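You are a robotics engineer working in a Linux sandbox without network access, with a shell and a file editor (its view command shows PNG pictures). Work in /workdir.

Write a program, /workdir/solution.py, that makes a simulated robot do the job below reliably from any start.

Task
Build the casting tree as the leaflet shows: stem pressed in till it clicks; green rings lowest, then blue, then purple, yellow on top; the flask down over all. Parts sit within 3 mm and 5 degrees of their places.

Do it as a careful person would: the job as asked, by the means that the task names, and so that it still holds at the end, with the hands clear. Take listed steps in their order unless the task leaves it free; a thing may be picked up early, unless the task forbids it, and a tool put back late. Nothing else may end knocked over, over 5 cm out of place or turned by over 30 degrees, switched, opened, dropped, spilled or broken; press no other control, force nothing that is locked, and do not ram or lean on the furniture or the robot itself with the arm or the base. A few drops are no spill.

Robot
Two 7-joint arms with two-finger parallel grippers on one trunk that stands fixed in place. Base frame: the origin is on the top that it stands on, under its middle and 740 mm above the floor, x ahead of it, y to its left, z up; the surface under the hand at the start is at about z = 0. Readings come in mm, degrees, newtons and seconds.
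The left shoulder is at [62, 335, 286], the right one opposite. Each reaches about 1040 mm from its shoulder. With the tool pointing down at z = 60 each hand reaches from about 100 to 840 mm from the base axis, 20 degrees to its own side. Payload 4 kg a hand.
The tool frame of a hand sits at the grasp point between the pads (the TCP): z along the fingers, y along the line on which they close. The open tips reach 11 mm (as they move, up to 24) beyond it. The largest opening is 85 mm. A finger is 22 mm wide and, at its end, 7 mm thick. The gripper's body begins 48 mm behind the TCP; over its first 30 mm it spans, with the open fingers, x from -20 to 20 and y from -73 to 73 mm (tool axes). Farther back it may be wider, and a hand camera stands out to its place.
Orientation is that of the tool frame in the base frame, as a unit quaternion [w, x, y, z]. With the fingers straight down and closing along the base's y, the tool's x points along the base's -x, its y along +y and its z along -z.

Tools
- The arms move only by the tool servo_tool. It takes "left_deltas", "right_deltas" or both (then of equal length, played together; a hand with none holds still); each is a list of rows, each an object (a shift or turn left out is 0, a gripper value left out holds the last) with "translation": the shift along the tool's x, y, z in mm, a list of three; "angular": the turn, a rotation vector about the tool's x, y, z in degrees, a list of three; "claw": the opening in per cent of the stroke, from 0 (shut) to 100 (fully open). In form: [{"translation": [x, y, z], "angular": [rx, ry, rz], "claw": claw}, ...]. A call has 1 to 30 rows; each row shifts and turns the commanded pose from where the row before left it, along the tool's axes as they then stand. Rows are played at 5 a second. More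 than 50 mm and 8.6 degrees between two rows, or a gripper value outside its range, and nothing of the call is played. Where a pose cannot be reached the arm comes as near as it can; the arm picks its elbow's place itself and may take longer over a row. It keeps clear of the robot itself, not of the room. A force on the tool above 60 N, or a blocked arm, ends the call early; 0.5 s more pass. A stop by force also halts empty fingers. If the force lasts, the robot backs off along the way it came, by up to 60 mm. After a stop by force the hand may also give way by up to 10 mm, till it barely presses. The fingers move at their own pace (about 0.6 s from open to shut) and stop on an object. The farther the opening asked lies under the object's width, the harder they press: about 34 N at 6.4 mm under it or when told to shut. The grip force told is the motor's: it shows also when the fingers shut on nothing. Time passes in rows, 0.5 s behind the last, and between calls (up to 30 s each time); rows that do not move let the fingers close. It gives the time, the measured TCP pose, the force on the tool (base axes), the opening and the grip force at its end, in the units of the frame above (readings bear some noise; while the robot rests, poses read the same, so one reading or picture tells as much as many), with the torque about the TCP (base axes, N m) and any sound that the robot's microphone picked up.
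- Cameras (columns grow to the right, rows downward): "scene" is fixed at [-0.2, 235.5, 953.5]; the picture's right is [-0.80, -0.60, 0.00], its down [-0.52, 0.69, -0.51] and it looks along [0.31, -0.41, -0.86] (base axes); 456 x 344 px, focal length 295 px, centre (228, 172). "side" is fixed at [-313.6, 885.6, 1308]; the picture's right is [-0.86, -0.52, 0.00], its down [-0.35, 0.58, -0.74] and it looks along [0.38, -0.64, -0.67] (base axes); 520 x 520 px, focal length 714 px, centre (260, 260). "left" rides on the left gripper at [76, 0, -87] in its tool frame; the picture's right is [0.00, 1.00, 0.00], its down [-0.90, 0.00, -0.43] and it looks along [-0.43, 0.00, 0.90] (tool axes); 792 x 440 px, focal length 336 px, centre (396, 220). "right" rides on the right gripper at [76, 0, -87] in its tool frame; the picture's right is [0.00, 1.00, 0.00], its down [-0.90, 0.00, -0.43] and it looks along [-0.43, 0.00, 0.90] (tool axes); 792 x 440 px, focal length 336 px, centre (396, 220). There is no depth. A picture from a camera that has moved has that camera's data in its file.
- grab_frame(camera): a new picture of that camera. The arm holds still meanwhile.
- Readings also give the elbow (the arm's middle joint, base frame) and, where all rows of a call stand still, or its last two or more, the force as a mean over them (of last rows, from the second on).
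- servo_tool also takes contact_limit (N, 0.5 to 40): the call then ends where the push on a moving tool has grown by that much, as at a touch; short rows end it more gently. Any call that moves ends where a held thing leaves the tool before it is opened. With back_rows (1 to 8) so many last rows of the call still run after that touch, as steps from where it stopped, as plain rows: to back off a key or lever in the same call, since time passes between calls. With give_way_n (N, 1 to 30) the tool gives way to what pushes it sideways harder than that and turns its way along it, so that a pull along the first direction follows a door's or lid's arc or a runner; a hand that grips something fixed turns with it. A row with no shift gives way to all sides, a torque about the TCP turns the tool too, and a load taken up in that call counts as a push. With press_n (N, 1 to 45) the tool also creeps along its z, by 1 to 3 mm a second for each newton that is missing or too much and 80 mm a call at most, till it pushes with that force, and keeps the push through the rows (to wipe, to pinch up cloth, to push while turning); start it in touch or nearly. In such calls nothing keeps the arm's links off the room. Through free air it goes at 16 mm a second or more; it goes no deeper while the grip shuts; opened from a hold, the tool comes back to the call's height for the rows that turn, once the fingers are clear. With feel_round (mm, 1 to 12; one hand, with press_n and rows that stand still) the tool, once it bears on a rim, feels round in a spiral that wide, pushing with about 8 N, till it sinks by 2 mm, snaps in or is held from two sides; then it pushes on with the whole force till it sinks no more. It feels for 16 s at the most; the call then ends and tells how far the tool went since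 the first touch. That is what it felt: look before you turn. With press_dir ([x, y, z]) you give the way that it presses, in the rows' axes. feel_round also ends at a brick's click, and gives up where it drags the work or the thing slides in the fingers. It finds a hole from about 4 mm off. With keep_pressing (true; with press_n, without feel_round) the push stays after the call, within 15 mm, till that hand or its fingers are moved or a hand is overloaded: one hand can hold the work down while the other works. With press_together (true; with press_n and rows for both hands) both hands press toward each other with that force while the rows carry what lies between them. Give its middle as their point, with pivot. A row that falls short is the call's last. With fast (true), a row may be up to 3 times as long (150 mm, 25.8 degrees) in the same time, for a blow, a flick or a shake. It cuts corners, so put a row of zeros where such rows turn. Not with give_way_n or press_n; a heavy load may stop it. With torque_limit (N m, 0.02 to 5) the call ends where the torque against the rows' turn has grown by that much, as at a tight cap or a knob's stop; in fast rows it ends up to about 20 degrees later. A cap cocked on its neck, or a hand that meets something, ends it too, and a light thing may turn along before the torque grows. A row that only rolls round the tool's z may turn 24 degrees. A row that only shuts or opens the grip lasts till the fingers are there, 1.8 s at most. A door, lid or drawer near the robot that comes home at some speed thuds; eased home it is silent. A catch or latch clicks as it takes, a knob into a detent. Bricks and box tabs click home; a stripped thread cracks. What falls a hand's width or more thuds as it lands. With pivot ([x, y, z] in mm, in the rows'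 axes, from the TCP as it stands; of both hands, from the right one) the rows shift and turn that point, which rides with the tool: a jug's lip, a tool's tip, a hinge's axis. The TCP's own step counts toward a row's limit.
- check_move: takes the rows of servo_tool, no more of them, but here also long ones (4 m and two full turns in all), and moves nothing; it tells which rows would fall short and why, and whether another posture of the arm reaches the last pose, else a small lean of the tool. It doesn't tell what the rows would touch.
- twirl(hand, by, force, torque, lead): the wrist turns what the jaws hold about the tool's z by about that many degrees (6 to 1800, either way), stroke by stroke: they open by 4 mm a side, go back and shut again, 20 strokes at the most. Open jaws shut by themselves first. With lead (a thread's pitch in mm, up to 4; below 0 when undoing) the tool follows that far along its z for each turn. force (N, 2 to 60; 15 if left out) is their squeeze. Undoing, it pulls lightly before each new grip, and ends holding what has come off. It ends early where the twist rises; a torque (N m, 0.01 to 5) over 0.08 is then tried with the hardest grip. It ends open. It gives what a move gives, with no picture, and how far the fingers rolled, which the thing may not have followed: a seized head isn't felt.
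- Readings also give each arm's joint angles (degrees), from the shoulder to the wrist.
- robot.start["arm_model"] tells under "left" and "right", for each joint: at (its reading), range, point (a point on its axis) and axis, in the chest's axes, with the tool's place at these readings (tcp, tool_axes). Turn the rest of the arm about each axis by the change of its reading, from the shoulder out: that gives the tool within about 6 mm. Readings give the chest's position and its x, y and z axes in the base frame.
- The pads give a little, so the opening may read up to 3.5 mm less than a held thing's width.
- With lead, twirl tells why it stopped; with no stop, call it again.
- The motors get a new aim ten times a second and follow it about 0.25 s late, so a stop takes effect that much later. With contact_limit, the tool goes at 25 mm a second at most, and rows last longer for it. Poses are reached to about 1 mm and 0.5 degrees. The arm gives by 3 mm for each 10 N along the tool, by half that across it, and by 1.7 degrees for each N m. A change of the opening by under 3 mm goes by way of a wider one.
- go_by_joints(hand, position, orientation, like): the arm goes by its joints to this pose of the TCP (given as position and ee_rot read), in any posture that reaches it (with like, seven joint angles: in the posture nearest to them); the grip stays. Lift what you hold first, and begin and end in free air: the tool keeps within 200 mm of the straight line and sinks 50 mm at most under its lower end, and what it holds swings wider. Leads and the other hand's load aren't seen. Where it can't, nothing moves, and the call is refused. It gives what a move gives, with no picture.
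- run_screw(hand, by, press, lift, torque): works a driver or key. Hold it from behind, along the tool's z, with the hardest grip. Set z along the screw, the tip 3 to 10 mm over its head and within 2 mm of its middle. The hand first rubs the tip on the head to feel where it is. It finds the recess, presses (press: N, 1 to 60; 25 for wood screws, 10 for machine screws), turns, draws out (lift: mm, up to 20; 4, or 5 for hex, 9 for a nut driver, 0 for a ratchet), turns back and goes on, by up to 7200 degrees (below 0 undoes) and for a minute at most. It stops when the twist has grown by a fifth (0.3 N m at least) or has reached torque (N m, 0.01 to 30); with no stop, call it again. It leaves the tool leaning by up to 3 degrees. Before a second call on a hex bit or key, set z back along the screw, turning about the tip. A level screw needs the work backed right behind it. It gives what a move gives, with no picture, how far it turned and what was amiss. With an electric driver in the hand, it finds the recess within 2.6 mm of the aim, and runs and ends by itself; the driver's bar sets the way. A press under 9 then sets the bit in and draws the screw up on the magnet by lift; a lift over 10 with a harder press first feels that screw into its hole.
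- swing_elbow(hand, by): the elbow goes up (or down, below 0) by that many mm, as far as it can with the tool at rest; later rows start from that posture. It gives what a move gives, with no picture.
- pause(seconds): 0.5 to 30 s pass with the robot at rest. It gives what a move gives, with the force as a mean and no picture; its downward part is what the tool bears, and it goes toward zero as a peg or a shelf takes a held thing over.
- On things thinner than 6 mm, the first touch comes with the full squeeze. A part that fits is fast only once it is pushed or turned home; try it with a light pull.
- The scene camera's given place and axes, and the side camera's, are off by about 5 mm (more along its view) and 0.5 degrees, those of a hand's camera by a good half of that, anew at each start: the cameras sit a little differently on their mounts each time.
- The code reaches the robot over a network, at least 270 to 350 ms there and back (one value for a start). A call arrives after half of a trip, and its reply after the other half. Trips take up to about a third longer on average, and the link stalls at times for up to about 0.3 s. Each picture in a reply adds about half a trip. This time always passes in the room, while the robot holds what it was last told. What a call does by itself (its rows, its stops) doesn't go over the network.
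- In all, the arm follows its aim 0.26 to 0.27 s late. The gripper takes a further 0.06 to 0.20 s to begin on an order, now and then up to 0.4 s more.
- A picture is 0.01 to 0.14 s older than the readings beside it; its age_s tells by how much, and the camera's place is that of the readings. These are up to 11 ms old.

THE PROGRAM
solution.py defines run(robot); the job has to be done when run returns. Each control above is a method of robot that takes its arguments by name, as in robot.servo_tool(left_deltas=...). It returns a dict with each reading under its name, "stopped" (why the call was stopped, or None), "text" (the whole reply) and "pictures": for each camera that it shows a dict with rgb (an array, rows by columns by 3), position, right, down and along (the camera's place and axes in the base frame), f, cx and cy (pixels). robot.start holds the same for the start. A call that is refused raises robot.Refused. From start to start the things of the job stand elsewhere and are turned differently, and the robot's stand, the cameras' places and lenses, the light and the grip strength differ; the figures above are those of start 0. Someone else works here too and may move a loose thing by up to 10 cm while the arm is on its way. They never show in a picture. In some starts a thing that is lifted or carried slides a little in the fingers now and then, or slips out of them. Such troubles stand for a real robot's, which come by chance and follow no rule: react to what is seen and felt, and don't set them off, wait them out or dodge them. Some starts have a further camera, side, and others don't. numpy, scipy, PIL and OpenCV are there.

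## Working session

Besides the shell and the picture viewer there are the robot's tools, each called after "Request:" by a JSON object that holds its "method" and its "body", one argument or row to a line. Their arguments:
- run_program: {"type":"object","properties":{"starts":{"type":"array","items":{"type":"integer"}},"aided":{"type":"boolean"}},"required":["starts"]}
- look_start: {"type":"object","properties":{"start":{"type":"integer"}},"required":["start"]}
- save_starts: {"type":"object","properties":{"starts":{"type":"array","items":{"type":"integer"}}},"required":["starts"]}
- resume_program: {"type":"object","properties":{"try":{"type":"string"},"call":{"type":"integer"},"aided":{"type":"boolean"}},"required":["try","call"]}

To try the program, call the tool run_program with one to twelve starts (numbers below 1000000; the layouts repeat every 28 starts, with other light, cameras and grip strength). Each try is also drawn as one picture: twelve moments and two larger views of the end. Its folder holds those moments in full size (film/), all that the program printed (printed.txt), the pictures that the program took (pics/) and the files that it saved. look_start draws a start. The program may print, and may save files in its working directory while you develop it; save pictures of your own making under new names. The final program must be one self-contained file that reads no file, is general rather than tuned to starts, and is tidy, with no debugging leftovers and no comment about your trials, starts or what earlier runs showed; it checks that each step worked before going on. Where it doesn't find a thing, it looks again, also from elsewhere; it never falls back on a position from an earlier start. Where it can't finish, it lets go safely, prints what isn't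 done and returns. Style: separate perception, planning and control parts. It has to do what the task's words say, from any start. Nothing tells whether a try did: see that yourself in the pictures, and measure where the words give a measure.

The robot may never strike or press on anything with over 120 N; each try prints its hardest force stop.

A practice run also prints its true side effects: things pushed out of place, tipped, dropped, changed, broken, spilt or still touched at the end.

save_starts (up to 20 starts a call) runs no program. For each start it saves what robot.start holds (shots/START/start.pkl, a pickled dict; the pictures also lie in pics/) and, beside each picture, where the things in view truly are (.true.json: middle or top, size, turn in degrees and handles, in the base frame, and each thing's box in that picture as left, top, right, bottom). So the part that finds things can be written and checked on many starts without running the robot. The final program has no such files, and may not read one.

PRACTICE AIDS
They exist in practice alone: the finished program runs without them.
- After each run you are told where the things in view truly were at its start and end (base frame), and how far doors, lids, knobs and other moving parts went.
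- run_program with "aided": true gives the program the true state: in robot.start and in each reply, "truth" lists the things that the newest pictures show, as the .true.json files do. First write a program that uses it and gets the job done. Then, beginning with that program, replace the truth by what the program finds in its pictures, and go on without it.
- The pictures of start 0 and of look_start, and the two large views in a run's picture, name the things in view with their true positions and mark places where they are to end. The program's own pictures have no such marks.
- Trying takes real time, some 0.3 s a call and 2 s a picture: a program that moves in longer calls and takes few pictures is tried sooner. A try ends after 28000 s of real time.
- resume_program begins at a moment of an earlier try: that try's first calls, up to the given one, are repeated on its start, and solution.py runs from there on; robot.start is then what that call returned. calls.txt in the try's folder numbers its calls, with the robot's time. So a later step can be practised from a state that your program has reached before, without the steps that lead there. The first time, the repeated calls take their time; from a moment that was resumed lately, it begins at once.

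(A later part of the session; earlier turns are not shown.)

```bash
cd /workdir && cat src/1_geometry.py src/2_models.py src/3a_camera.py src/3b_calib.py
```

```text
"""Builds the casting tree: stem, green, blue and purple rings, the yellow ring, then the flask.

Units are millimetres, degrees and newtons. The parts of this file: geometry, models of the things
and of the hand, perception, planning, control, and the job that uses them.
"""
import contextlib
import itertools
from collections import namedtuple
from functools import cached_property

import cv2
import numpy as np
from scipy import ndimage
from scipy.spatial import cKDTree
from scipy.spatial.transform import Rotation


# ======================================================================================
# Geometry
# ======================================================================================

EAST, NORTH, UP = np.eye(3)


def unit(v):
    v = np.asarray(v, float)
    return v / np.linalg.norm(v, axis=-1, keepdims=True)


def turn(vector):
    """Rotation matrix (or matrices) of a rotation vector in degrees."""
    return Rotation.from_rotvec(np.radians(vector)).as_matrix()


def turn_vector(matrix):
    return np.degrees(Rotation.from_matrix(matrix).as_rotvec())


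def angle_between(a, b):
    return float(np.degrees(np.arccos(np.clip(unit(a) @ unit(b), -1, 1))))


def heading(direction):
    return float(np.degrees(np.arctan2(direction[1], direction[0])))


class Pose:
    """A rigid placement; calling it maps points from its own frame to the outer one."""

    def __init__(self, p=(0, 0, 0), R=np.eye(3)):
        self.p, self.R = np.array(p, float), np.array(R, float)

    def __call__(self, points):
        return np.asarray(points) @ self.R.T + self.p

    def __matmul__(self, other):
        return Pose(self(other.p), self.R @ other.R)

    @property
    def axis(self):
        return self.R[:, 2]

    def inverse(self):
        return Pose(-self.p @ self.R, self.R.T)

    def shifted(self, step):
        """Moved by a step in the outer frame."""
        return Pose(self.p + step, self.R)

    def nudged(self, change):
        """Moved and turned by six numbers in its own frame."""
        return self @ Pose(change[:3], turn(change[3:]))

    def offset_to(self, other):
        """The six numbers that nudge this pose onto the other."""
        return np.r_[(other.p - self.p) @ self.R, turn_vector(self.R.T @ other.R)]

    def apart(self, other):
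        offset = self.offset_to(other)
        return np.linalg.norm(offset[:3]), np.linalg.norm(offset[3:])

    def toward(self, other, share):
        return self.nudged(self.offset_to(other) * share)


def spun(yaw, p=(0, 0, 0)):
    return Pose(p, turn(UP * yaw))


def pointing_down(p, yaw, lean=0.0):
    """A tool pose with the fingers down; a positive lean makes the camera look more steeply."""
    return Pose(p, turn(UP * yaw) @ np.diag([-1.0, 1.0, -1.0]) @ turn(NORTH * lean))


# ======================================================================================
# Models of the things and of the hand
# ======================================================================================

class Shape:
    """A union of convex pieces, each spanned by two cross-sections of equally many points."""

    def __init__(self, pieces, spacing=1.6):
        self.pieces = pieces
        self.corners = np.concatenate(pieces)
        skin = []
        for piece in pieces:
            a, b = np.split(piece, 2)
            steps = int(np.linalg.norm(b - a, axis=1).max() / spacing) + 2
            skin.append(np.linspace(a, b, steps).reshape(-1, 3))
        skin = np.concatenate(skin)
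        self.skin = skin[np.unique(np.round(skin / spacing), axis=0, return_index=True)[1]]
        self.middle = self.skin.mean(0)
        self.radius = np.linalg.norm(self.skin - self.middle, axis=1).max()


def circle(radius, z, count=32):
    angles = np.arange(count) * 2 * np.pi / count
    return np.c_[radius * np.cos(angles), radius * np.sin(angles), np.full(count, z)]


def cone(z0, r0, z1, r1, count=32):
    return np.r_[circle(r0, z0, count), circle(r1, z1, count)]


def box(xs, ys, zs):
    return np.array([[x, y, z] for z in zs for x in xs for y in ys], float)


# A ring's frame: origin in the middle of the band, the peg along -z, the finger hole along y.
RING_BORE = 9.5
PEG_TIP = 31.0
RACK_TOP = 15.0
RACKED_HEIGHT = 35.0
LYING = {"green": (85.5, 4.3), "blue": (90.0, 3.4), "purple": (88.0, 3.0), "yellow": (83.4, 5.5)}  # tilt, height


def ring_shape(thick, wide, bevel, swell=(1, 1), head=None):
    """thick and wide give the band at the peg and at the top; swell says how late it grows."""
    angles = np.linspace(0, 2 * np.pi, 33)
    height = (1 + np.cos(angles)) / 2
    outer = RING_BORE + thick[0] + (thick[1] - thick[0]) * height ** swell[0]
    half = (wide[0] + (wide[1] - wide[0]) * height ** swell[1]) / 2
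    inner = np.full_like(outer, RING_BORE)
    r = np.stack([inner, inner + bevel, outer - bevel, outer] * 2, 1)
    y = np.stack([half - bevel, half, half, half - bevel], 1)
    y = np.c_[y, -y]
    sections = np.stack([r * np.sin(angles)[:, None], y, r * np.cos(angles)[:, None]], -1)
    pieces = [np.r_[a, b] for a, b in zip(sections, sections[1:])]
    pieces.append(cone(-PEG_TIP, 1.9, 0.3 - outer[16], 1.9, 16))
    if head:
        pieces.append(cone(outer[0] - 0.5, head[0], head[2], head[1], 16))
    return Shape(pieces)


# The stem's frame: origin in the middle of the grip on its top tube, x along a side of its foot.
STEM_FOOT = -109.5
STEM_TOP = 6.4
SOCKET_LEAN = 41.0
SOCKET_DEPTH = 11.0
TIERS = {"green": (-69.2, 45), "blue": (-42.3, 0), "purple": (-15.3, 45)}


def socket_mouths(colour):
    """Poses of the mouths for one colour in the stem's frame: z out of the hole, x level."""
    if colour == "yellow":
        return [Pose(UP * STEM_TOP)]
    height, first = TIERS[colour]
    mouth = Pose([0, -15.85, height], turn(EAST * SOCKET_LEAN))
    return [spun(first + yaw) @ mouth for yaw in (0, 90, 180, 270)]


def stem_shape():
    profile = [(-93.4, 11.7), (-85.3, 6.45), (-12.0, 6.45), (-6.2, 4.9)]
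    pieces = [cone(*a, *b) for a, b in zip(profile, profile[1:])]
    pieces += [cone(-6.2, 4.54, STEM_TOP, 4.54), box((-4.9, 4.9), (-4.9, 4.9), (STEM_FOOT, -93.4))]
    pieces += [mouth(cone(-17, 4.5, 0, 4.5, 24)) for tier in TIERS for mouth in socket_mouths(tier)]
    return Shape(pieces, 2.4)


# The base's frame: origin on the table under its middle, the two tabs along y.
BASE_FLOOR, BASE_LIP, BASE_RADIUS = 34.0, 46.0, 58.0
STEM_SEAT = 38.0 - STEM_FOOT
STEM_HOLE_DEPTH = 16.0

# The flask's frame: origin in the middle of its upper rim.
FLASK_RADIUS, RIM_RADIUS, FLASK_HEIGHT = 50.5, 50.0, 152.0

RINGS = ("green", "blue", "purple", "yellow")
ORDER = ("stem", *RINGS, "flask")
COUNTS = {"base": 1, "stem": 1, "green": 4, "blue": 4, "purple": 4, "yellow": 1, "flask": 1}
SHAPES = {
    "green": ring_shape((1.69, 4.76), (4.71, 10.72), 0.85, (4.28, 3.98)),
    "blue": ring_shape((1.9, 1.75), (6.8, 6.9), 0.53),
    "purple": ring_shape((1.5, 1.65), (3.6, 3.6), 0.25, head=(2.53, 3.43, 13.6)),
    "yellow": ring_shape((1.7, 4.7), (4.7, 14.0), 0.85, (4.2, 4.0)),
    "stem": stem_shape(),
    "base": Shape([cone(26.5, BASE_RADIUS, BASE_LIP, BASE_RADIUS, 96), cone(0, 50, 26.5, 50, 96),
                   cone(BASE_FLOOR, 51.6, BASE_LIP, 54, 96), cone(BASE_FLOOR, 51, BASE_FLOOR, 21, 96),
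                   cone(BASE_FLOOR, 21, 54, 12.3)]
                  + [box((-12, 12), (y, y + 4), (0, 4)) for y in (-68, -64, -60, -56, 52, 56, 60, 64)], 3),
    "flask": Shape([cone(-FLASK_HEIGHT, FLASK_RADIUS, 0, FLASK_RADIUS, 96)], 3),
}

# The hand, in the tool frame.
CAMERA_MOUNT = Pose([76, 0, -87], np.c_[NORTH, unit([-0.9032, 0, -0.4292]), unit([-0.4292, 0, 0.9032])])
STROKE = 85.0
PAD_HALF_WIDTH = 11.0


def fingertip(gap):
    """How far the fingers reach beyond the tool's origin at this opening."""
    return 24.3 - 13.0 * ((gap / 2 - 4) / 38.7) ** 2


def pad_shape(gap):
    """The two pads with their rounded corners."""
    tip, arc = fingertip(gap), np.radians(np.linspace(0, 90, 5))
    face = [(side * (5.94 + 5.06 * np.cos(a)), tip - 5.06 + 5.06 * np.sin(a)) for side in (1, -1) for a in arc]
    face += [(PAD_HALF_WIDTH, tip - 37.5), (-PAD_HALF_WIDTH, tip - 37.5)]
    return Shape([np.array([[x, side * y, z] for y in (gap / 2, gap / 2 + 6.44) for x, z in face])
                  for side in (1, -1)], 20)


def finger_blocks(gap):
    """Convex blocks that enclose the fingers, for masking them in pictures."""
    half, tip = gap / 2, fingertip(gap)
    finger = [box((-11, 11), (half, half + 7), (tip - 38, tip)),
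              box((-9, 9), (half, half + 14), (tip - 44, tip - 5)),
              np.r_[box((-18, 18), (half + 1, half + 32), (tip - 56, tip - 41)),
                    box((-19, 19), (half / 3, 75), (-66, -64))]]
    return finger + [block * [1, -1, 1] for block in finger]


def hand_balls(gap):
    """Balls (x, y, z, radius) that enclose the hand; all but the pads' include a margin."""
    half, tip = gap / 2, fingertip(gap)
    finger = [(x, half + 3.3, tip - back, 3.6) for x in (-7.4, 0, 7.4) for back in (3.6, 10, 17, 24, 32)]
    finger += [(x, half + 8, tip - back, 5.5) for x in (-4, 4) for back in (11, 20, 29, 37)]
    finger += [(x, half + out, tip - 48, 10) for x in (-6, 6) for out in (10, 22)]
    for share in (0.3, 0.65, 1.0):
        z = tip - 48 - share * (38 + gap / 12)
        finger += [(x, half + 22 + share * (29 - 0.66 * half), z, 13) for x in (-7, 7)]
        finger += [(x, half + 10 + share * (2 - half), z, 12) for x in (-10, 10)]
    body = [(0, y, -78, 24) for y in (-26, 0, 26)] + [(0, 0, z, 44) for z in (-125, -160, -200, -240, -280)]
    body += [(x, y, -108, 14) for x, y, _ in circle(28, 0, 8)]
    body += [(-45, y, z, 17) for y in (-9, 9) for z in (-91, -112)]
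    body += [(81, 0, -99, 25), (55, 0, -116, 14)] + [(62, y, -153, 26) for y in (-28, 0, 28)]
    return np.array(finger + [(x, -y, z, r) for x, y, z, r in finger] + body, float)


# ======================================================================================
# Perception: cameras and colours
# ======================================================================================

BENCH = np.array([[-50.0, -580.0], [690.0, 440.0]])
WOOD = np.array([170.0, 147.0, 117.0])

# Each colour is a set of conditions on u = log(red / green), v = log(blue / green) and the brightness.
TINTS = {
    "green": lambda u, v, light: [ramp(-0.6 * v - u, 0.05, 0.14), ramp(v, -0.07, -0.17), ramp(u, 0.11, 0.05)],
    "blue": lambda u, v, light: [ramp(v - u, 0.1, 0.55), ramp(u, 0, -0.2)],
    "purple": lambda u, v, light: [ramp(u + v, 0.1, 0.5), ramp(v, -0.05, 0.15), ramp(u, 0.03, 0.15)],
    "yellow": lambda u, v, light: [ramp(u + v, -0.2, -0.45), ramp(u, 0.02, 0.08), ramp(u, 0.6, 0.4)],
    "stem": lambda u, v, light: [ramp(u + 0.3 * v, 0.25, 0.6), ramp(v - 0.3 * u, 0.05, -0.1)],
    "base": lambda u, v, light: [ramp(light, 105, 80), ramp(v, -0.2, -0.1), ramp(np.abs(u), 0.35, 0.2)],
    "wood": lambda u, v, light: [ramp(np.abs(u + 0.58 * v), 0.07, 0.03), ramp(np.abs(v + 0.25), 0.14, 0.1),
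                                 ramp(light, 40, 60)],
    "flask": lambda u, v, light: [ramp(np.log(light / cv2.morphologyEx(light, cv2.MORPH_OPEN, np.ones((7, 7)))),
                                       0.03, 0.25), ramp(v, -0.3, -0.18)],
}


def sample(image, pixels, outside=0.0):
    """The image's values at pixels of any shape."""
    flat = np.asarray(pixels, np.float32).reshape(-1, 2)
    padded = np.resize(flat, (len(flat) // 1000 + 1, 1000, 2))
    values = cv2.remap(image, padded, None, cv2.INTER_LINEAR, borderValue=(outside,) * 3)
    return values.reshape(-1, *image.shape[2:])[:len(flat)].reshape(pixels.shape[:-1] + image.shape[2:])


def ramp(values, low, high):
    return np.clip((values - low) / (high - low), 0, 1)


def with_shaded_lines(tint, light):
    """Adds thin dark lines near the tint: a dull colour does not show on narrow parts that lie in shade."""
    around = cv2.morphologyEx(light, cv2.MORPH_CLOSE, np.ones((9, 9)))
    lines = ramp(np.log(around / light), 0.2, 0.55) * ramp(around, 95, 130)
    near = cv2.dilate(cv2.erode(tint, np.ones((3, 3))), cv2.getStructuringElement(cv2.MORPH_ELLIPSE, (25, 25)))
    return np.maximum(tint, np.minimum(lines, near)).astype(np.float32)


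def paint(canvas, outlines, value=1):
    """Fills the convex hull of each set of pixels."""
    for pixels in outlines:
        hull = cv2.convexHull(np.round(np.clip(pixels, -9999, 9999) * 16).astype(np.int32))
        cv2.fillConvexPoly(canvas, hull, value, shift=4)
    return canvas


class Camera:
    """A hand's camera, with what has been learnt about its mount and its colours."""

    def __init__(self):
        self.mount = CAMERA_MOUNT
        self.wood = WOOD
        self.offsets = []

    def view(self, picture, tool_position, gap):
        axes = Rotation.from_matrix(np.c_[picture["right"], picture["down"], picture["along"]]).as_matrix()
        tool = Pose(picture["position"], axes) @ CAMERA_MOUNT.inverse()
        self.offsets.append(tool.p - tool_position)
        tool.p = (tool.p - np.mean(self.offsets, 0) + tool_position) / 2
        return View(self, picture["rgb"], picture["f"], (picture["cx"], picture["cy"]), tool, gap)


class View:
    """One picture, with the pose of the tool that took it."""

    def __init__(self, camera, rgb, focal, centre, tool, gap):
        self.camera, self.rgb, self.tool, self.gap = camera, np.asarray(rgb), tool, gap
        self.focal, self.centre = focal, np.array(centre) - 0.5
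        self.maps = {}

    @property
    def pose(self):
        return self.tool @ self.camera.mount

    def project(self, points):
        local = self.pose.inverse()(points)
        return local[..., :2] / local[..., 2:].clip(1) * self.focal + self.centre

    def rays(self, pixels):
        flat = (np.asarray(pixels) - self.centre) / self.focal
        return unit(np.concatenate([flat, np.ones_like(flat[..., :1])], -1)) @ self.pose.R.T

    def at_height(self, pixels, z):
        rays = self.rays(pixels)
        return self.pose.p + rays * (z - self.pose.p[2]) / np.minimum(rays[..., 2:], -1e-3)

    def distance(self, point):
        return float(np.linalg.norm(point - self.pose.p))

    def blank(self):
        return np.zeros(self.rgb.shape[:2], np.uint8)

    @cached_property
    def image(self):
        return self.rgb.astype(np.float32)

    @cached_property
    def darkness(self):
        return -np.log(self.image.mean(2) + 15) / 0.7

    @cached_property
    def unhidden(self):
        """1 where the picture shows something other than the hand's own fingers."""
        fingers = paint(self.blank(), [self.project(self.tool(block)) for block in finger_blocks(self.gap)])
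        return 1 - cv2.dilate(fingers, np.ones((3, 3))).astype(np.float32)

    def shows(self, points):
        """Which points are in the picture and clear of the fingers; those between the pads always are."""
        held = np.abs(self.tool.inverse()(points)) < [40, self.gap / 2 - 0.5, 30]
        return (sample(self.unhidden, self.project(points)) > 0.99) | held.all(-1)

    def tint(self, kind):
        """How much each pixel has the colour of this kind of thing, from 0 to 1."""
        if kind not in self.maps:
            light = cv2.GaussianBlur(self.image, (0, 0), 0.6) * (WOOD / self.camera.wood) + 4
            r, g, b = np.log(light).transpose(2, 0, 1)
            tint = np.minimum.reduce(TINTS[kind](r - g, b - g, light.mean(2))).astype(np.float32)
            self.maps[kind] = with_shaded_lines(tint, light.mean(2)) if kind == "green" else tint
        return self.maps[kind]


# ======================================================================================
# Perception: outlines, and the calibration of a camera
# ======================================================================================

def outline(shape, pose, view, spacing=1.5):
    """Points on the shape's outline (in its own frame), with their outward directions in the picture."""
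    pixels = view.project(pose(shape.corners))
    low = pixels.min(0).clip(-50, 900) - 4
    pixels = pixels - low
    size = (pixels.max(0).clip(4, 1000) + 4).astype(int) * 3
    ends = np.cumsum([len(piece) for piece in shape.pieces])
    parts = np.split(pixels, ends[:-1])
    filled = paint(np.zeros(size[::-1], np.uint8), [3 * part for part in parts])
    hulls = [cv2.convexHull(part.astype(np.float32), returnPoints=False)[:, 0] + end - len(part)
             for part, end in zip(parts, ends)]
    a, b = np.concatenate(hulls), np.concatenate([np.roll(hull, -1) for hull in hulls])
    along = pixels[b] - pixels[a]
    lengths = np.linalg.norm(along, axis=1).clip(1e-6)
    run = np.r_[0, np.cumsum(lengths)]
    marks = np.arange(spacing / 2, run[-1], spacing)
    side = np.searchsorted(run, marks) - 1
    share = ((marks - run[side]) / lengths[side])[:, None]
    normals = along[side, ::-1] * [1, -1] / lengths[side, None]
    points = shape.corners[a[side]] * (1 - share) + shape.corners[b[side]] * share
    beyond = (view.project(pose(points)) - low)[:, None] + normals[:, None] * np.array([[0.6], [1.5], [2.5]])
    outer = sample(filled, np.round(3 * beyond)).max(1) == 0
    return points[outer], normals[outer]


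def find_edges(view, tint, pixels, normals, reach):
    """Where the tint falls off along each normal (without a tint: where the colour changes), and if clearly."""
    steps = np.arange(-reach - 2, reach + 2.01, 0.5)
    profile = sample(view.image if tint is None else tint, pixels[:, None] + normals[:, None] * steps[:, None])
    profile = np.log(profile + 15) if tint is None else profile
    fall = np.lib.stride_tricks.sliding_window_view(profile, 9, axis=1) @ np.sign(4 - np.arange(9)) / 4
    if tint is None:
        fall = np.tanh(4 * np.linalg.norm(fall, axis=-1)) * 0.6
    best = np.argmax(fall - 0.15 * np.abs(steps[4:-4]) / reach, 1)
    offsets = steps[4:-4][best]
    for _ in range(2):
        across = offsets[:, None] + np.arange(-1.75, 1.76, 0.25)
        colours = sample(view.image, pixels[:, None] + normals[:, None] * across[..., None])
        colours -= colours[:, -1:].copy()
        contrast = np.linalg.norm(colours[:, 0], axis=1)
        inner = np.einsum("ijk,ik->ij", colours, colours[:, 0]) / contrast.clip(1)[:, None] ** 2
        offsets = offsets + np.clip((inner[:, 1:-1].sum(1) + 0.5) * 0.25 - 1.75, -1, 1)
    clear = (fall[np.arange(len(best)), best] > 0.35) & (contrast > 10)
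    return pixels + normals * offsets[:, None], clear


def settle(errors, change, slack, softness, trusted=True):
    """One round of robust least squares. Slack is the plausible size of each unknown."""
    error = errors(change)
    J = np.array([errors(change + step) - error for step in 0.01 * np.eye(len(change))]).T / 0.01
    for _ in range(6):
        weights = trusted / (1 + (error / softness) ** 2)
        information = (J.T * weights) @ J + np.diag(slack ** -2.0)
        step = -np.linalg.solve(information, J.T @ (weights * error) + change / slack ** 2)
        change, error = change + step, error + J @ step
    return change, error, np.sqrt(np.diag(np.linalg.inv(information)))


def match_views(views):
    """Pairs of pixels that show the same spot in two views, as (view, pixels, view, pixels)."""
    sift, features, pairs = cv2.SIFT_create(1500, contrastThreshold=0.015, enable_precise_upscale=True), [], []
    for view in views:
        mask = cv2.erode(view.unhidden, np.ones((15, 15))).astype(np.uint8)
        spots, marks = sift.detectAndCompute(cv2.cvtColor(view.rgb, cv2.COLOR_RGB2GRAY), mask)
        if len(spots) > 20:
            features.append((view, np.array([spot.pt for spot in spots]), marks))
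    for (a, spots_a, marks_a), (b, spots_b, marks_b) in itertools.combinations(features, 2):
        good = [m for m, other in cv2.BFMatcher().knnMatch(marks_a, marks_b, k=2) if m.distance < 0.72 * other.distance]
        if len(good) > 5:
            pair = a, spots_a[[m.queryIdx for m in good]], b, spots_b[[m.trainIdx for m in good]]
            miss, points, sine = cross_rays(*pair)
            keep = (np.abs(miss) < 7) & (sine > 0.08) & (np.abs(points[:, 2] - 130) < 155)
            if keep.sum() > 5:
                pairs.append((a, pair[1][keep], b, pair[3][keep]))
    return pairs


def cross_rays(a, pixels_a, b, pixels_b):
    """By how many pixels the rays miss each other, where they come nearest, and the sine between them."""
    rays_a, rays_b, base = a.rays(pixels_a), b.rays(pixels_b), b.pose.p - a.pose.p
    normals = np.cross(rays_a, rays_b)
    sine = np.linalg.norm(normals, axis=-1).clip(1e-6)
    reach = (np.cross(base, rays_b) * normals).sum(-1) / sine ** 2
    points = a.pose.p + rays_a * reach[..., None]
    distance = np.hypot(reach, np.linalg.norm(points - b.pose.p, axis=-1))
    return normals @ base / sine * a.focal / distance, points, sine


def pad_edges(view, reach):
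    """Points of the open pads (base frame), their normals in the picture, and where they are seen."""
    points, normals = outline(pad_shape(view.gap), view.tool, view)
    keep = ((np.abs(points[:, 1]) < view.gap / 2 + 1) & (points[:, 2] > -22)) | (points[:, 2] > 3)
    points, normals = view.tool(points[keep]), normals[keep]
    found, clear = find_edges(view, view.darkness, view.project(points), normals, reach)
    return view, points[clear], normals[clear], found[clear]


def calibrate(views):
    """Learns a camera's mount from how its views fit together and show the pads, and the bench's colour."""
    camera, pairs, change = views[0].camera, match_views(views), np.zeros(6)

    def errors(change):
        camera.mount = CAMERA_MOUNT.nudged(change)
        misses = [cross_rays(*pair)[0] * min(1, (25 / len(pair[1])) ** 0.5) * 1.5 for pair in pairs]
        edges = [((view.project(points) - found) * normals).sum(1) * 0.5 for view, points, normals, found in pads]
        return np.concatenate(misses + edges + [np.zeros(1)])

    for reach, softness in ((0, 2.0), (0, 0.6), (12, 0.8), (6, 0.6), (3, 0.4), (1.5, 0.4)):
        pads = [pad_edges(view, reach) for view in views if reach]
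        change = settle(errors, change, np.array([6, 6, 6, 0.6, 0.6, 0.6]), softness)[0]
        camera.mount = CAMERA_MOUNT.nudged(change)
    grid = np.stack(np.meshgrid(np.arange(60, 520, 8), np.arange(-450, 250, 8), 0.0), -1).reshape(-1, 3)
    colours = np.concatenate([sample(view.image, view.project(grid[view.shows(grid)])) for view in views])
    warm = (colours[:, 0] > 1.25 * colours[:, 2]) & (colours[:, 0] > 40) & (colours[:, 0] < 250)
    camera.wood = np.median(colours[warm], 0)
    for view in views:
        view.maps.clear()
        vars(view).pop("unhidden", None)
```

```bash
cd /workdir && cat src/3c_fit.py src/3d_bench.py
```

```text
# ======================================================================================
# Perception: poses of known shapes
# ======================================================================================

Fit = namedtuple("Fit", "pose quality doubt")


def best_first(fits):
    return sorted(fits, key=lambda found: -found.quality)


def moved(pose, change, axes):
    """The pose shifted along and turned about the given axes, through its own origin."""
    return Pose(pose.p + axes @ change[:3], turn(axes @ change[3:]) @ pose.R)


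def facing(views, point, most=6):
    """The nearest views that show the point."""
    return sorted((view for view in views if view.shows(point)), key=lambda view: view.distance(point))[:most]


def search(kind, guesses, views, spread, axes=np.eye(3)):
    """The pose near one of the guesses at which the shape lies on its own colour and covers it best."""
    rng, shape, windows = np.random.default_rng(0), SHAPES[kind], []
    skin = shape.skin[rng.permutation(len(shape.skin))[:120]]
    p, R = np.array([pose.p for pose in guesses]), np.array([pose.R for pose in guesses])
    middle = (p + R @ shape.middle).mean(0)
    for view in views:
        scale = view.focal / view.distance(middle)
        half = int(scale * (1.3 * shape.radius + 2 * max(spread[:3]))) + 2
        corner = np.round(view.project(middle)) - half
        tint = sample(view.tint(kind), np.mgrid[:2 * half, :2 * half].T + corner)
        spots = np.argwhere(tint.T > 0.5).astype(np.float32)
        windows.append((view, scale, corner, tint, spots[rng.permutation(len(spots))[:50]]))
    for share in (1, 0.7, 0.5, 0.35, 0.25, 0.15, 0.1):
        parents = np.resize(np.arange(len(p)), max(200, 8 * len(p)))
        changes = rng.normal(size=(len(parents), 6)) * spread * share
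        changes[:len(p)] = 0
        p, R = p[parents] + changes[:, :3] @ axes.T, turn(changes[:, 3:] @ axes.T) @ R[parents]
        points, score = skin @ R.transpose(0, 2, 1) + p[:, None], np.zeros(len(p))
        for view, scale, corner, tint, spots in windows:
            pixels = (view.project(points) - corner).astype(np.float32)
            blur = np.clip(0.4 * share * max(spread[:3]) * scale, 0.7, 12)
            score += sample(cv2.GaussianBlur(tint, (0, 0), blur), pixels).mean(1)
            if len(spots) > 5:
                squares = ((pixels ** 2).sum(2)[..., None] - 2 * pixels @ spots.T).min(1) + (spots ** 2).sum(1)
                score += np.exp(-squares / (0.16 * shape.radius * scale) ** 2).mean(1)
        best = np.argsort(-score)[:int(25 * share) + 3]
        p, R = p[best], R[best]
    return Pose(p[0], R[0])


def outline_edges(kind, pose, view, reach):
    """The outline's points that the view shows, their normals, where their edges are, and which are clear."""
    points, normals = outline(SHAPES[kind], pose, view)
    shown = view.shows(pose(points))
    points, normals = points[shown], normals[shown]
    tint = None if kind == "flask" else view.tint(kind)
    edges = (points, normals, *find_edges(view, tint, view.project(pose(points)), normals, reach))
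    if kind != "flask":
        return edges
    body = points[:, 2] < -10
    return [np.concatenate([side[body], rim]) for side, rim in zip(edges, rim_edges(pose, view, reach))]


def rim_edges(pose, view, reach):
    """The same for the flask's upper rim, which shows as a thin bright line."""
    points = circle(RIM_RADIUS, 0, 240)
    pixels = view.project(pose(points))
    normals = unit(view.project(pose(points * 1.01)) - pixels)
    along = unit(np.roll(pixels, -1, 0) - np.roll(pixels, 1, 0))
    normals = unit(normals - along * (normals * along).sum(1, keepdims=True))
    steps = np.arange(-reach - 5, reach + 5.01, 0.25)
    profile = np.log(sample(view.image, pixels[:, None] + normals[:, None] * steps[:, None]).mean(-1) + 10)
    half = np.clip(view.focal / np.linalg.norm(pose(points) - view.pose.p, axis=1), 1, 2.5)[:, None, None]
    apart = (steps[20:-20, None] - steps) / half
    weights = [np.exp(-(apart - side) ** 2) for side in (0, -2, 2)]
    middle, inside, outside = [(w * profile[:, None]).sum(2) / w.sum(2) for w in weights]
    ridge = middle - np.maximum(inside, outside)
    found = pixels + normals * steps[20:-20][ridge.argmax(1), None]
    shown = view.shows(pose(points))
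    return points[shown], normals[shown], found[shown], ridge.max(1)[shown] > 0.04


def fit(kind, pose, views, slack, axes=np.eye(3), start=None, reaches=(4, 2.5, 1.5, 1.5)):
    """Fits the shape's outline to the views. Slack is how far it may plausibly be off the given pose.

    Quality is the share of the outline that is confirmed; doubt is the spread left in the six numbers.
    """
    change, slack = np.zeros(7), np.r_[slack, 0.3] + 1e-4
    if start is not None:
        change[:6] = np.r_[(start.p - pose.p) @ axes, turn_vector(start.R @ pose.R.T) @ axes]

    def errors(change):
        at = moved(pose, change[:6], axes)
        return np.concatenate([((view.project(at(points)) - found) * normals).sum(1) + change[6]
                               for view, (points, normals, found, _) in zip(views, edges)])

    for reach in reaches:
        edges = [outline_edges(kind, moved(pose, change[:6], axes), view, reach) for view in views]
        clear = np.concatenate([edge[3] for edge in edges] + [np.zeros(0, bool)])
        if clear.sum() < 12:
            return Fit(pose, 0.0, slack[:6])
        change, error, doubt = settle(errors, change, slack, 0.25 * reach, clear)
    return Fit(moved(pose, change[:6], axes), float(np.mean(clear & (np.abs(error) < 0.8))), doubt[:6])


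# ======================================================================================
# Perception: finding the things on the bench
# ======================================================================================

RESTING = np.array([1, 1, 0.1, 0.1, 0.1, 1.0])
CELL, CEILING = 5.0, 275.0


def bench_grid(cell, z=0.0):
    xs, ys = np.meshgrid(*[np.arange(low, high, cell) for low, high in BENCH.T], indexing="ij")
    return np.stack([xs, ys, np.full_like(xs, z)], -1)


def sweep(kind, views, z, pattern, cell=2.5):
    """Scores for a level pattern (a function of the radius) at height z, all over the bench."""
    grid = bench_grid(cell, z)
    radii = np.hypot(*np.mgrid[-36:37, -36:37]) * cell
    kernel = pattern(radii).astype(np.float32)
    kernel = np.where(kernel > 0, kernel / kernel[kernel > 0].sum(), kernel / max(-kernel[kernel < 0].sum(), 1e-6))
    total, count = 0, 1.0
    for view in views:
        pixels = view.project(grid)
        shown = sample(view.unhidden, pixels)
        weight = cv2.filter2D(shown, -1, kernel.clip(0)) ** 4
        total = total + weight * np.sqrt(cv2.filter2D(sample(view.tint(kind), pixels) * shown, -1, kernel).clip(0))
        count = count + weight
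    return grid, total / count


def peaks(grid, scores, apart, least, most):
    """The places of the highest scores, each the highest within so many cells."""
    top = (scores == ndimage.maximum_filter(scores, 2 * apart + 1)) & (scores > least)
    return grid[top][np.argsort(-scores[top])[:most]]


def ring_at(kind, place, views, reach=4.0):
    """The best fit of a ring near a place: upright in a rack, lying flat, or propped on something."""
    tilt, height = LYING[kind]
    level = min((0, RACK_TOP, BASE_FLOOR), key=lambda z: abs(z + height - place[2]))
    flat = [spun(yaw, np.r_[place[:2], level + height]) @ Pose(R=turn(EAST * tilt)) for yaw in range(0, 360, 20)]
    trials = [(flat, [reach, reach, 0.4, 0.5, 0.5, 12], 0.06), (flat, [reach, reach, 4, 10, 10, 12], 0)]
    if place[2] > RACK_TOP + 10:
        upright = [spun(yaw, np.r_[place[:2], RACKED_HEIGHT]) for yaw in range(0, 180, 20)]
        trials.insert(0, (upright, [reach, reach, 0.4, 0.4, 0.4, 12], 0.12))
    scored = []
    for guesses, spread, bonus in trials:
        start = search(kind, guesses, views, np.array(spread) * [1, 1, 0.5, 0.5, 0.5, 1])
        found = fit(kind, start, views, spread, reaches=(2.5, 1.5, 1.5))
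        scored.append((found.quality + bonus, found))
        if found.quality > 0.6:
            break
    return max(scored, key=lambda entry: entry[0])[1]


def find_rings(kind, views, most):
    """Fits of the rings of one colour, the best first."""
    sweeps = [sweep(kind, views, z, lambda r: (r < 14) * 1.0 - (np.abs(r - 21) < 3)) for z in (4, 19, RACKED_HEIGHT)]
    grids, scores = map(np.array, zip(*sweeps))
    level = scores.argmax(0)[None]
    grid = np.take_along_axis(grids, level[..., None], 0)[0]
    places = peaks(grid, scores.max(0), 7, 0.12, most + 3)
    fits = [ring_at(kind, place, facing(views, place)) for place in places]
    kept = []
    for found in best_first(fits):
        if all(np.linalg.norm(found.pose.p - other.pose.p) > 12 for other in kept):
            kept.append(found)
    return kept


def stem_at(place, views):
    """The best fit of the stem near a place: standing on its foot or, if the place is low, lying."""
    if place[2] > 40:
        spread = np.array([5, 5, 0.3, 0.2, 0.2, 10])
        guesses = [spun(yaw, np.r_[place[:2], -STEM_FOOT]) for yaw in range(0, 90, 15)]
    else:
        spread = np.array([7, 7, 4, 6, 6, 6])
        guesses = [spun(yaw, place) @ Pose(R=turn(EAST * tilt)) @ spun(roll, -SHAPES["stem"].middle)
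                   for yaw in range(0, 360, 15) for tilt, roll in ((81, 0), (90, 22), (90, 45), (90, 68))]
    return fit("stem", search("stem", guesses, views, spread), views, spread)


def find_stem(views):
    places = [place for z in (60, 19) for place in peaks(*sweep("stem", views, z, lambda r: (r < 14) * 1.0), 12, 0.2, 3)]
    fits = []
    for place in places:
        fits.append(stem_at(place, facing(views, place)))
        if fits[-1].quality > 0.65:
            break
    return best_first(fits)


def find_base(views):
    fits = []
    for place in peaks(*sweep("base", views, 40, lambda r: (r < 55) * 1.0 - (np.abs(r - 76) < 8)), 20, 0.3, 3):
        near = facing(views, place)
        first = fit("base", Pose(place * [1, 1, 0]), near, RESTING * 10, reaches=(10, 5, 2)).pose
        tabs = np.concatenate([box((-8, 8), (y, y + 6), (4, 4)) for y in (-66, 60)])
        darkness = [sum(sample(1 - view.tint("wood"), view.project(spun(yaw, first.p)(tabs))).sum() for view in near)
                    for yaw in range(0, 180, 3)]
        fits.append(fit("base", spun(3 * np.argmax(darkness), first.p), near, RESTING * 5))
    return best_first(fits)


def find_flask(views):
    pattern = lambda r: (np.abs(r - FLASK_RADIUS) < 2) * 1.0 - (np.abs(np.abs(r - FLASK_RADIUS) - 7) < 2)
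    fits = [fit("flask", Pose(place), facing(views, place), RESTING * [5, 5, 5, 5, 5, 0])
            for place in peaks(*sweep("flask", views, FLASK_HEIGHT, pattern), 10, 0.1, 3)]
    return best_first(fits)


FINDERS = {"base": find_base, "stem": find_stem, "flask": find_flask}


def carve(views, flask):
    """Heights under which unknown things may stand: what lies before visible bench is free."""
    ground = bench_grid(CELL).astype(np.float32)
    heights = np.full(ground.shape[:2], CEILING)
    for view in views:
        hidden = paint(view.blank(), [view.project(flask(SHAPES["flask"].corners * 1.05))] if flask else [])
        bench = np.maximum.reduce([view.tint(kind) for kind in ("wood", "yellow")]) > 0.5
        bench = cv2.erode((bench * view.unhidden * (1 - hidden)).astype(np.float32), np.ones((4, 4)))
        for z in np.arange(0, min(CEILING, view.pose.p[2] - 40), 6.0):
            open_ = heights > z
            heights[open_] = np.where(sample(bench, view.project(ground[open_] + UP * z)) > 0.9, z, heights[open_])
    return heights


# ======================================================================================
# Perception: what is known about the bench
# ======================================================================================

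class Thing:
    """A part of the job. Its place is "loose", "held", "built" (where it belongs) or "askew" (badly built in)."""

    def __init__(self, kind, pose, place="loose"):
        self.kind, self.pose, self.place = kind, pose, place
        self.home, self.tries = None, 0

    @property
    def skin(self):
        return self.pose(SHAPES[self.kind].skin)

    @property
    def lying(self):
        return self.pose.axis[2] < 0.55


class Bench:
    """The things that have been found, and the heights of whatever else stands around."""

    def __init__(self, things=(), heights=None):
        self.things, self.heights = list(things), heights
        self.unconfirmed = []

    def without(self, thing):
        return Bench([other for other in self.things if other is not thing], self.heights)

    def all(self, kind, place=None):
        return [thing for thing in self.things if thing.kind == kind and place in (None, thing.place)]

    def one(self, kind):
        return next(iter(self.all(kind)), None)

    def missing(self):
        return [kind for kind, count in COUNTS.items() if len(self.all(kind)) < count]

    def times_unconfirmed(self, pose):
        """How often a closer look has failed to show a thing that seemed to be here."""
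        return sum(np.linalg.norm(pose.p - place) < 20 for place in self.unconfirmed)

    def take_stock(self, views):
        """Finds anew all that is neither built in nor held."""
        self.things = [thing for thing in self.things if thing.place != "loose"]
        for kind in self.missing():
            wanted = COUNTS[kind] - len(self.all(kind))
            fits = find_rings(kind, views, wanted) if kind in RINGS else FINDERS[kind](views)
            fits = [found for found in fits if found.quality > (0.25 if kind in RINGS else 0.4)]
            fits.sort(key=lambda found: 0.15 * self.times_unconfirmed(found.pose) - found.quality)
            self.things += [Thing(kind, found.pose, "built" if kind == "base" else "loose") for found in fits[:wanted]]
        flask = self.one("flask")
        self.heights = ndimage.grey_opening(ndimage.grey_closing(carve(views, flask and flask.pose), 3), 2)
        ground = bench_grid(CELL)[..., :2]
        shoulders = np.linalg.norm(np.abs(ground) - [50, 320], axis=-1) < 130
        self.heights[shoulders] = self.heights[shoulders].clip(0, RACK_TOP + 1)
        for thing in self.things:
            self.clear_under(thing)

    def clear_under(self, thing):
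        """Takes a known thing out of the heights, as its own shape describes it better."""
        if thing.place == "held":
            return
        skin = thing.skin
        if thing.kind in RINGS:
            racked = not thing.lying and abs(thing.pose.p[2] - RACKED_HEIGHT) < 4
            spots, reach, level = (thing.pose.p[None], 80, RACK_TOP + 1) if racked else (skin, 9, skin[:, 2].min())
            level = min(level, RACK_TOP + 1) * (level > 5)
        else:
            spots, reach, level = np.r_[skin, np.linspace(skin.mean(0), skin[::7], 6).reshape(-1, 3)], 16, 0
        near = cKDTree(spots[:, :2]).query(bench_grid(CELL)[..., :2], distance_upper_bound=reach)[0] < reach
        near &= (self.heights < skin[:, 2].max() + 80) | (thing.kind in ("flask", "base"))
        self.heights[near] = self.heights[near].clip(0, level)


def free_spots(bench, thing):
    """Places on the bench with much room around, away from the things that are still to be reached."""
    ground = bench_grid(CELL)
    others = [other for other in bench.things if other is not thing]
    room = np.minimum(ndimage.distance_transform_edt(np.pad(bench.heights == 0, 1))[1:-1, 1:-1] * CELL,
                      cKDTree(np.concatenate([other.skin[::5, :2] for other in others])).query(ground[..., :2])[0])
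    needed = [other.pose.p[:2] for other in others if other.place == "loose" or other.kind == "base"]
    score = room.clip(0, 110) + 0.3 * cKDTree(needed).query(ground[..., :2])[0].clip(0, 260)
    way = np.linalg.norm((ground - thing.pose.p)[..., :2], axis=-1)
    handy = np.all(np.abs(ground[..., :2] - [340, -140]) < [200, 345], -1) & ((way > 110) | (thing.place == "held"))
    return peaks(ground, (score - 0.06 * way) * handy * (room > (75 if thing.kind == "flask" else 45)), 12, 0, 4)


GOOD = 0.45


def locate(thing, views):
    """The fit of a loose thing in close views, if it is still about where it was."""
    loose = thing.lying or thing.pose.axis[2] < 0.98
    slack = np.array([3, 3, 1, 3, 3, 8] if loose else [3, 3, 0.5, 1, 1, 8 * (thing.kind != "flask")])
    found = fit(thing.kind, thing.pose, views, slack, reaches=(6, 4, 2, 1.5, 1.5))
    if found.quality < 0.65 and thing.kind in RINGS:
        found = best_first([found, ring_at(thing.kind, thing.pose.p, views, 5)])[0]
    good = found.quality > (0.3 if thing.kind == "flask" else GOOD)
    return found if good and np.linalg.norm(found.pose.p - thing.pose.p) < 9 else None


def has_gone(flask, view):
    """Whether the picture shows the flask's place well, but not the flask."""
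    if view.pose.inverse()(flask.pose(SHAPES["flask"].corners))[:, 2].min() < 40:
        return False
    shown = len(outline_edges("flask", flask.pose, view, 2)[0])
    return shown > 170 and fit("flask", flask.pose, [view], RESTING * [2, 2, 2, 2, 2, 0]).quality < 0.17


def locate_held(kind, hold, view):
    """The fit of a held thing, as its pose in the tool frame. It may have slid or swung between the pads."""
    expected, axes = view.tool @ hold, view.tool.R
    if kind == "flask":
        best = fit(kind, expected, [view], np.array([4, 1, 3, 1.5, 3, 0]), axes, reaches=(14, 8, 4, 2, 1.5, 1.5))
    else:
        slack = np.array([1.5, 0.3, 1.5, 3, 5, 3] if kind in RINGS else [1.5, 0.3, 1.5, 1, 3, 5])
        best = fit(kind, expected, [view], slack, axes, reaches=(6, 4, 2, 1.5, 1.5))
        for wider in (2.5, 5):
            if best.quality < 0.65:
                spread = slack * [wider, 1, wider, 2, wider, 2]
                start = search(kind, [expected], [view], spread, axes)
                other = fit(kind, expected, [view], spread, axes, start)
                best = other if other.quality > best.quality + 0.05 else best
    return best._replace(pose=view.tool.inverse() @ best.pose)


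def seated(home, kind):
    """How a ring rests in its socket: those on the side sag outward in the play that they have."""
    outward = 0 if kind == "yellow" else np.sign(home.R[2, 1])
    return home @ Pose(-UP * PEG_TIP, turn(EAST * 5 * outward)) @ Pose(UP * (PEG_TIP + 0.3))


def judge_ring(kind, home, views):
    """The fit of a ring that was put into its socket, and whether it sits right."""
    expected = seated(home, kind)
    found = fit(kind, expected, views, np.array([1, 1, 1, 3, 3, 5]), expected.R, reaches=(5, 3, 1.5, 1.5))
    if found.quality < 0.55:
        spread = np.array([3, 3, 4, 6, 6, 25])
        other = fit(kind, search(kind, [expected], views, spread, expected.R), views, spread, expected.R)
        found = other if other.quality > found.quality + 0.1 else found
    offset = min((expected.offset_to(found.pose @ spun(yaw)) for yaw in (0, 180)), key=lambda o: abs(o[5]))
    return found, abs(offset[2]) < 2.2 and np.linalg.norm(offset[:2]) < 4.5 and abs(offset[5]) < 4
```

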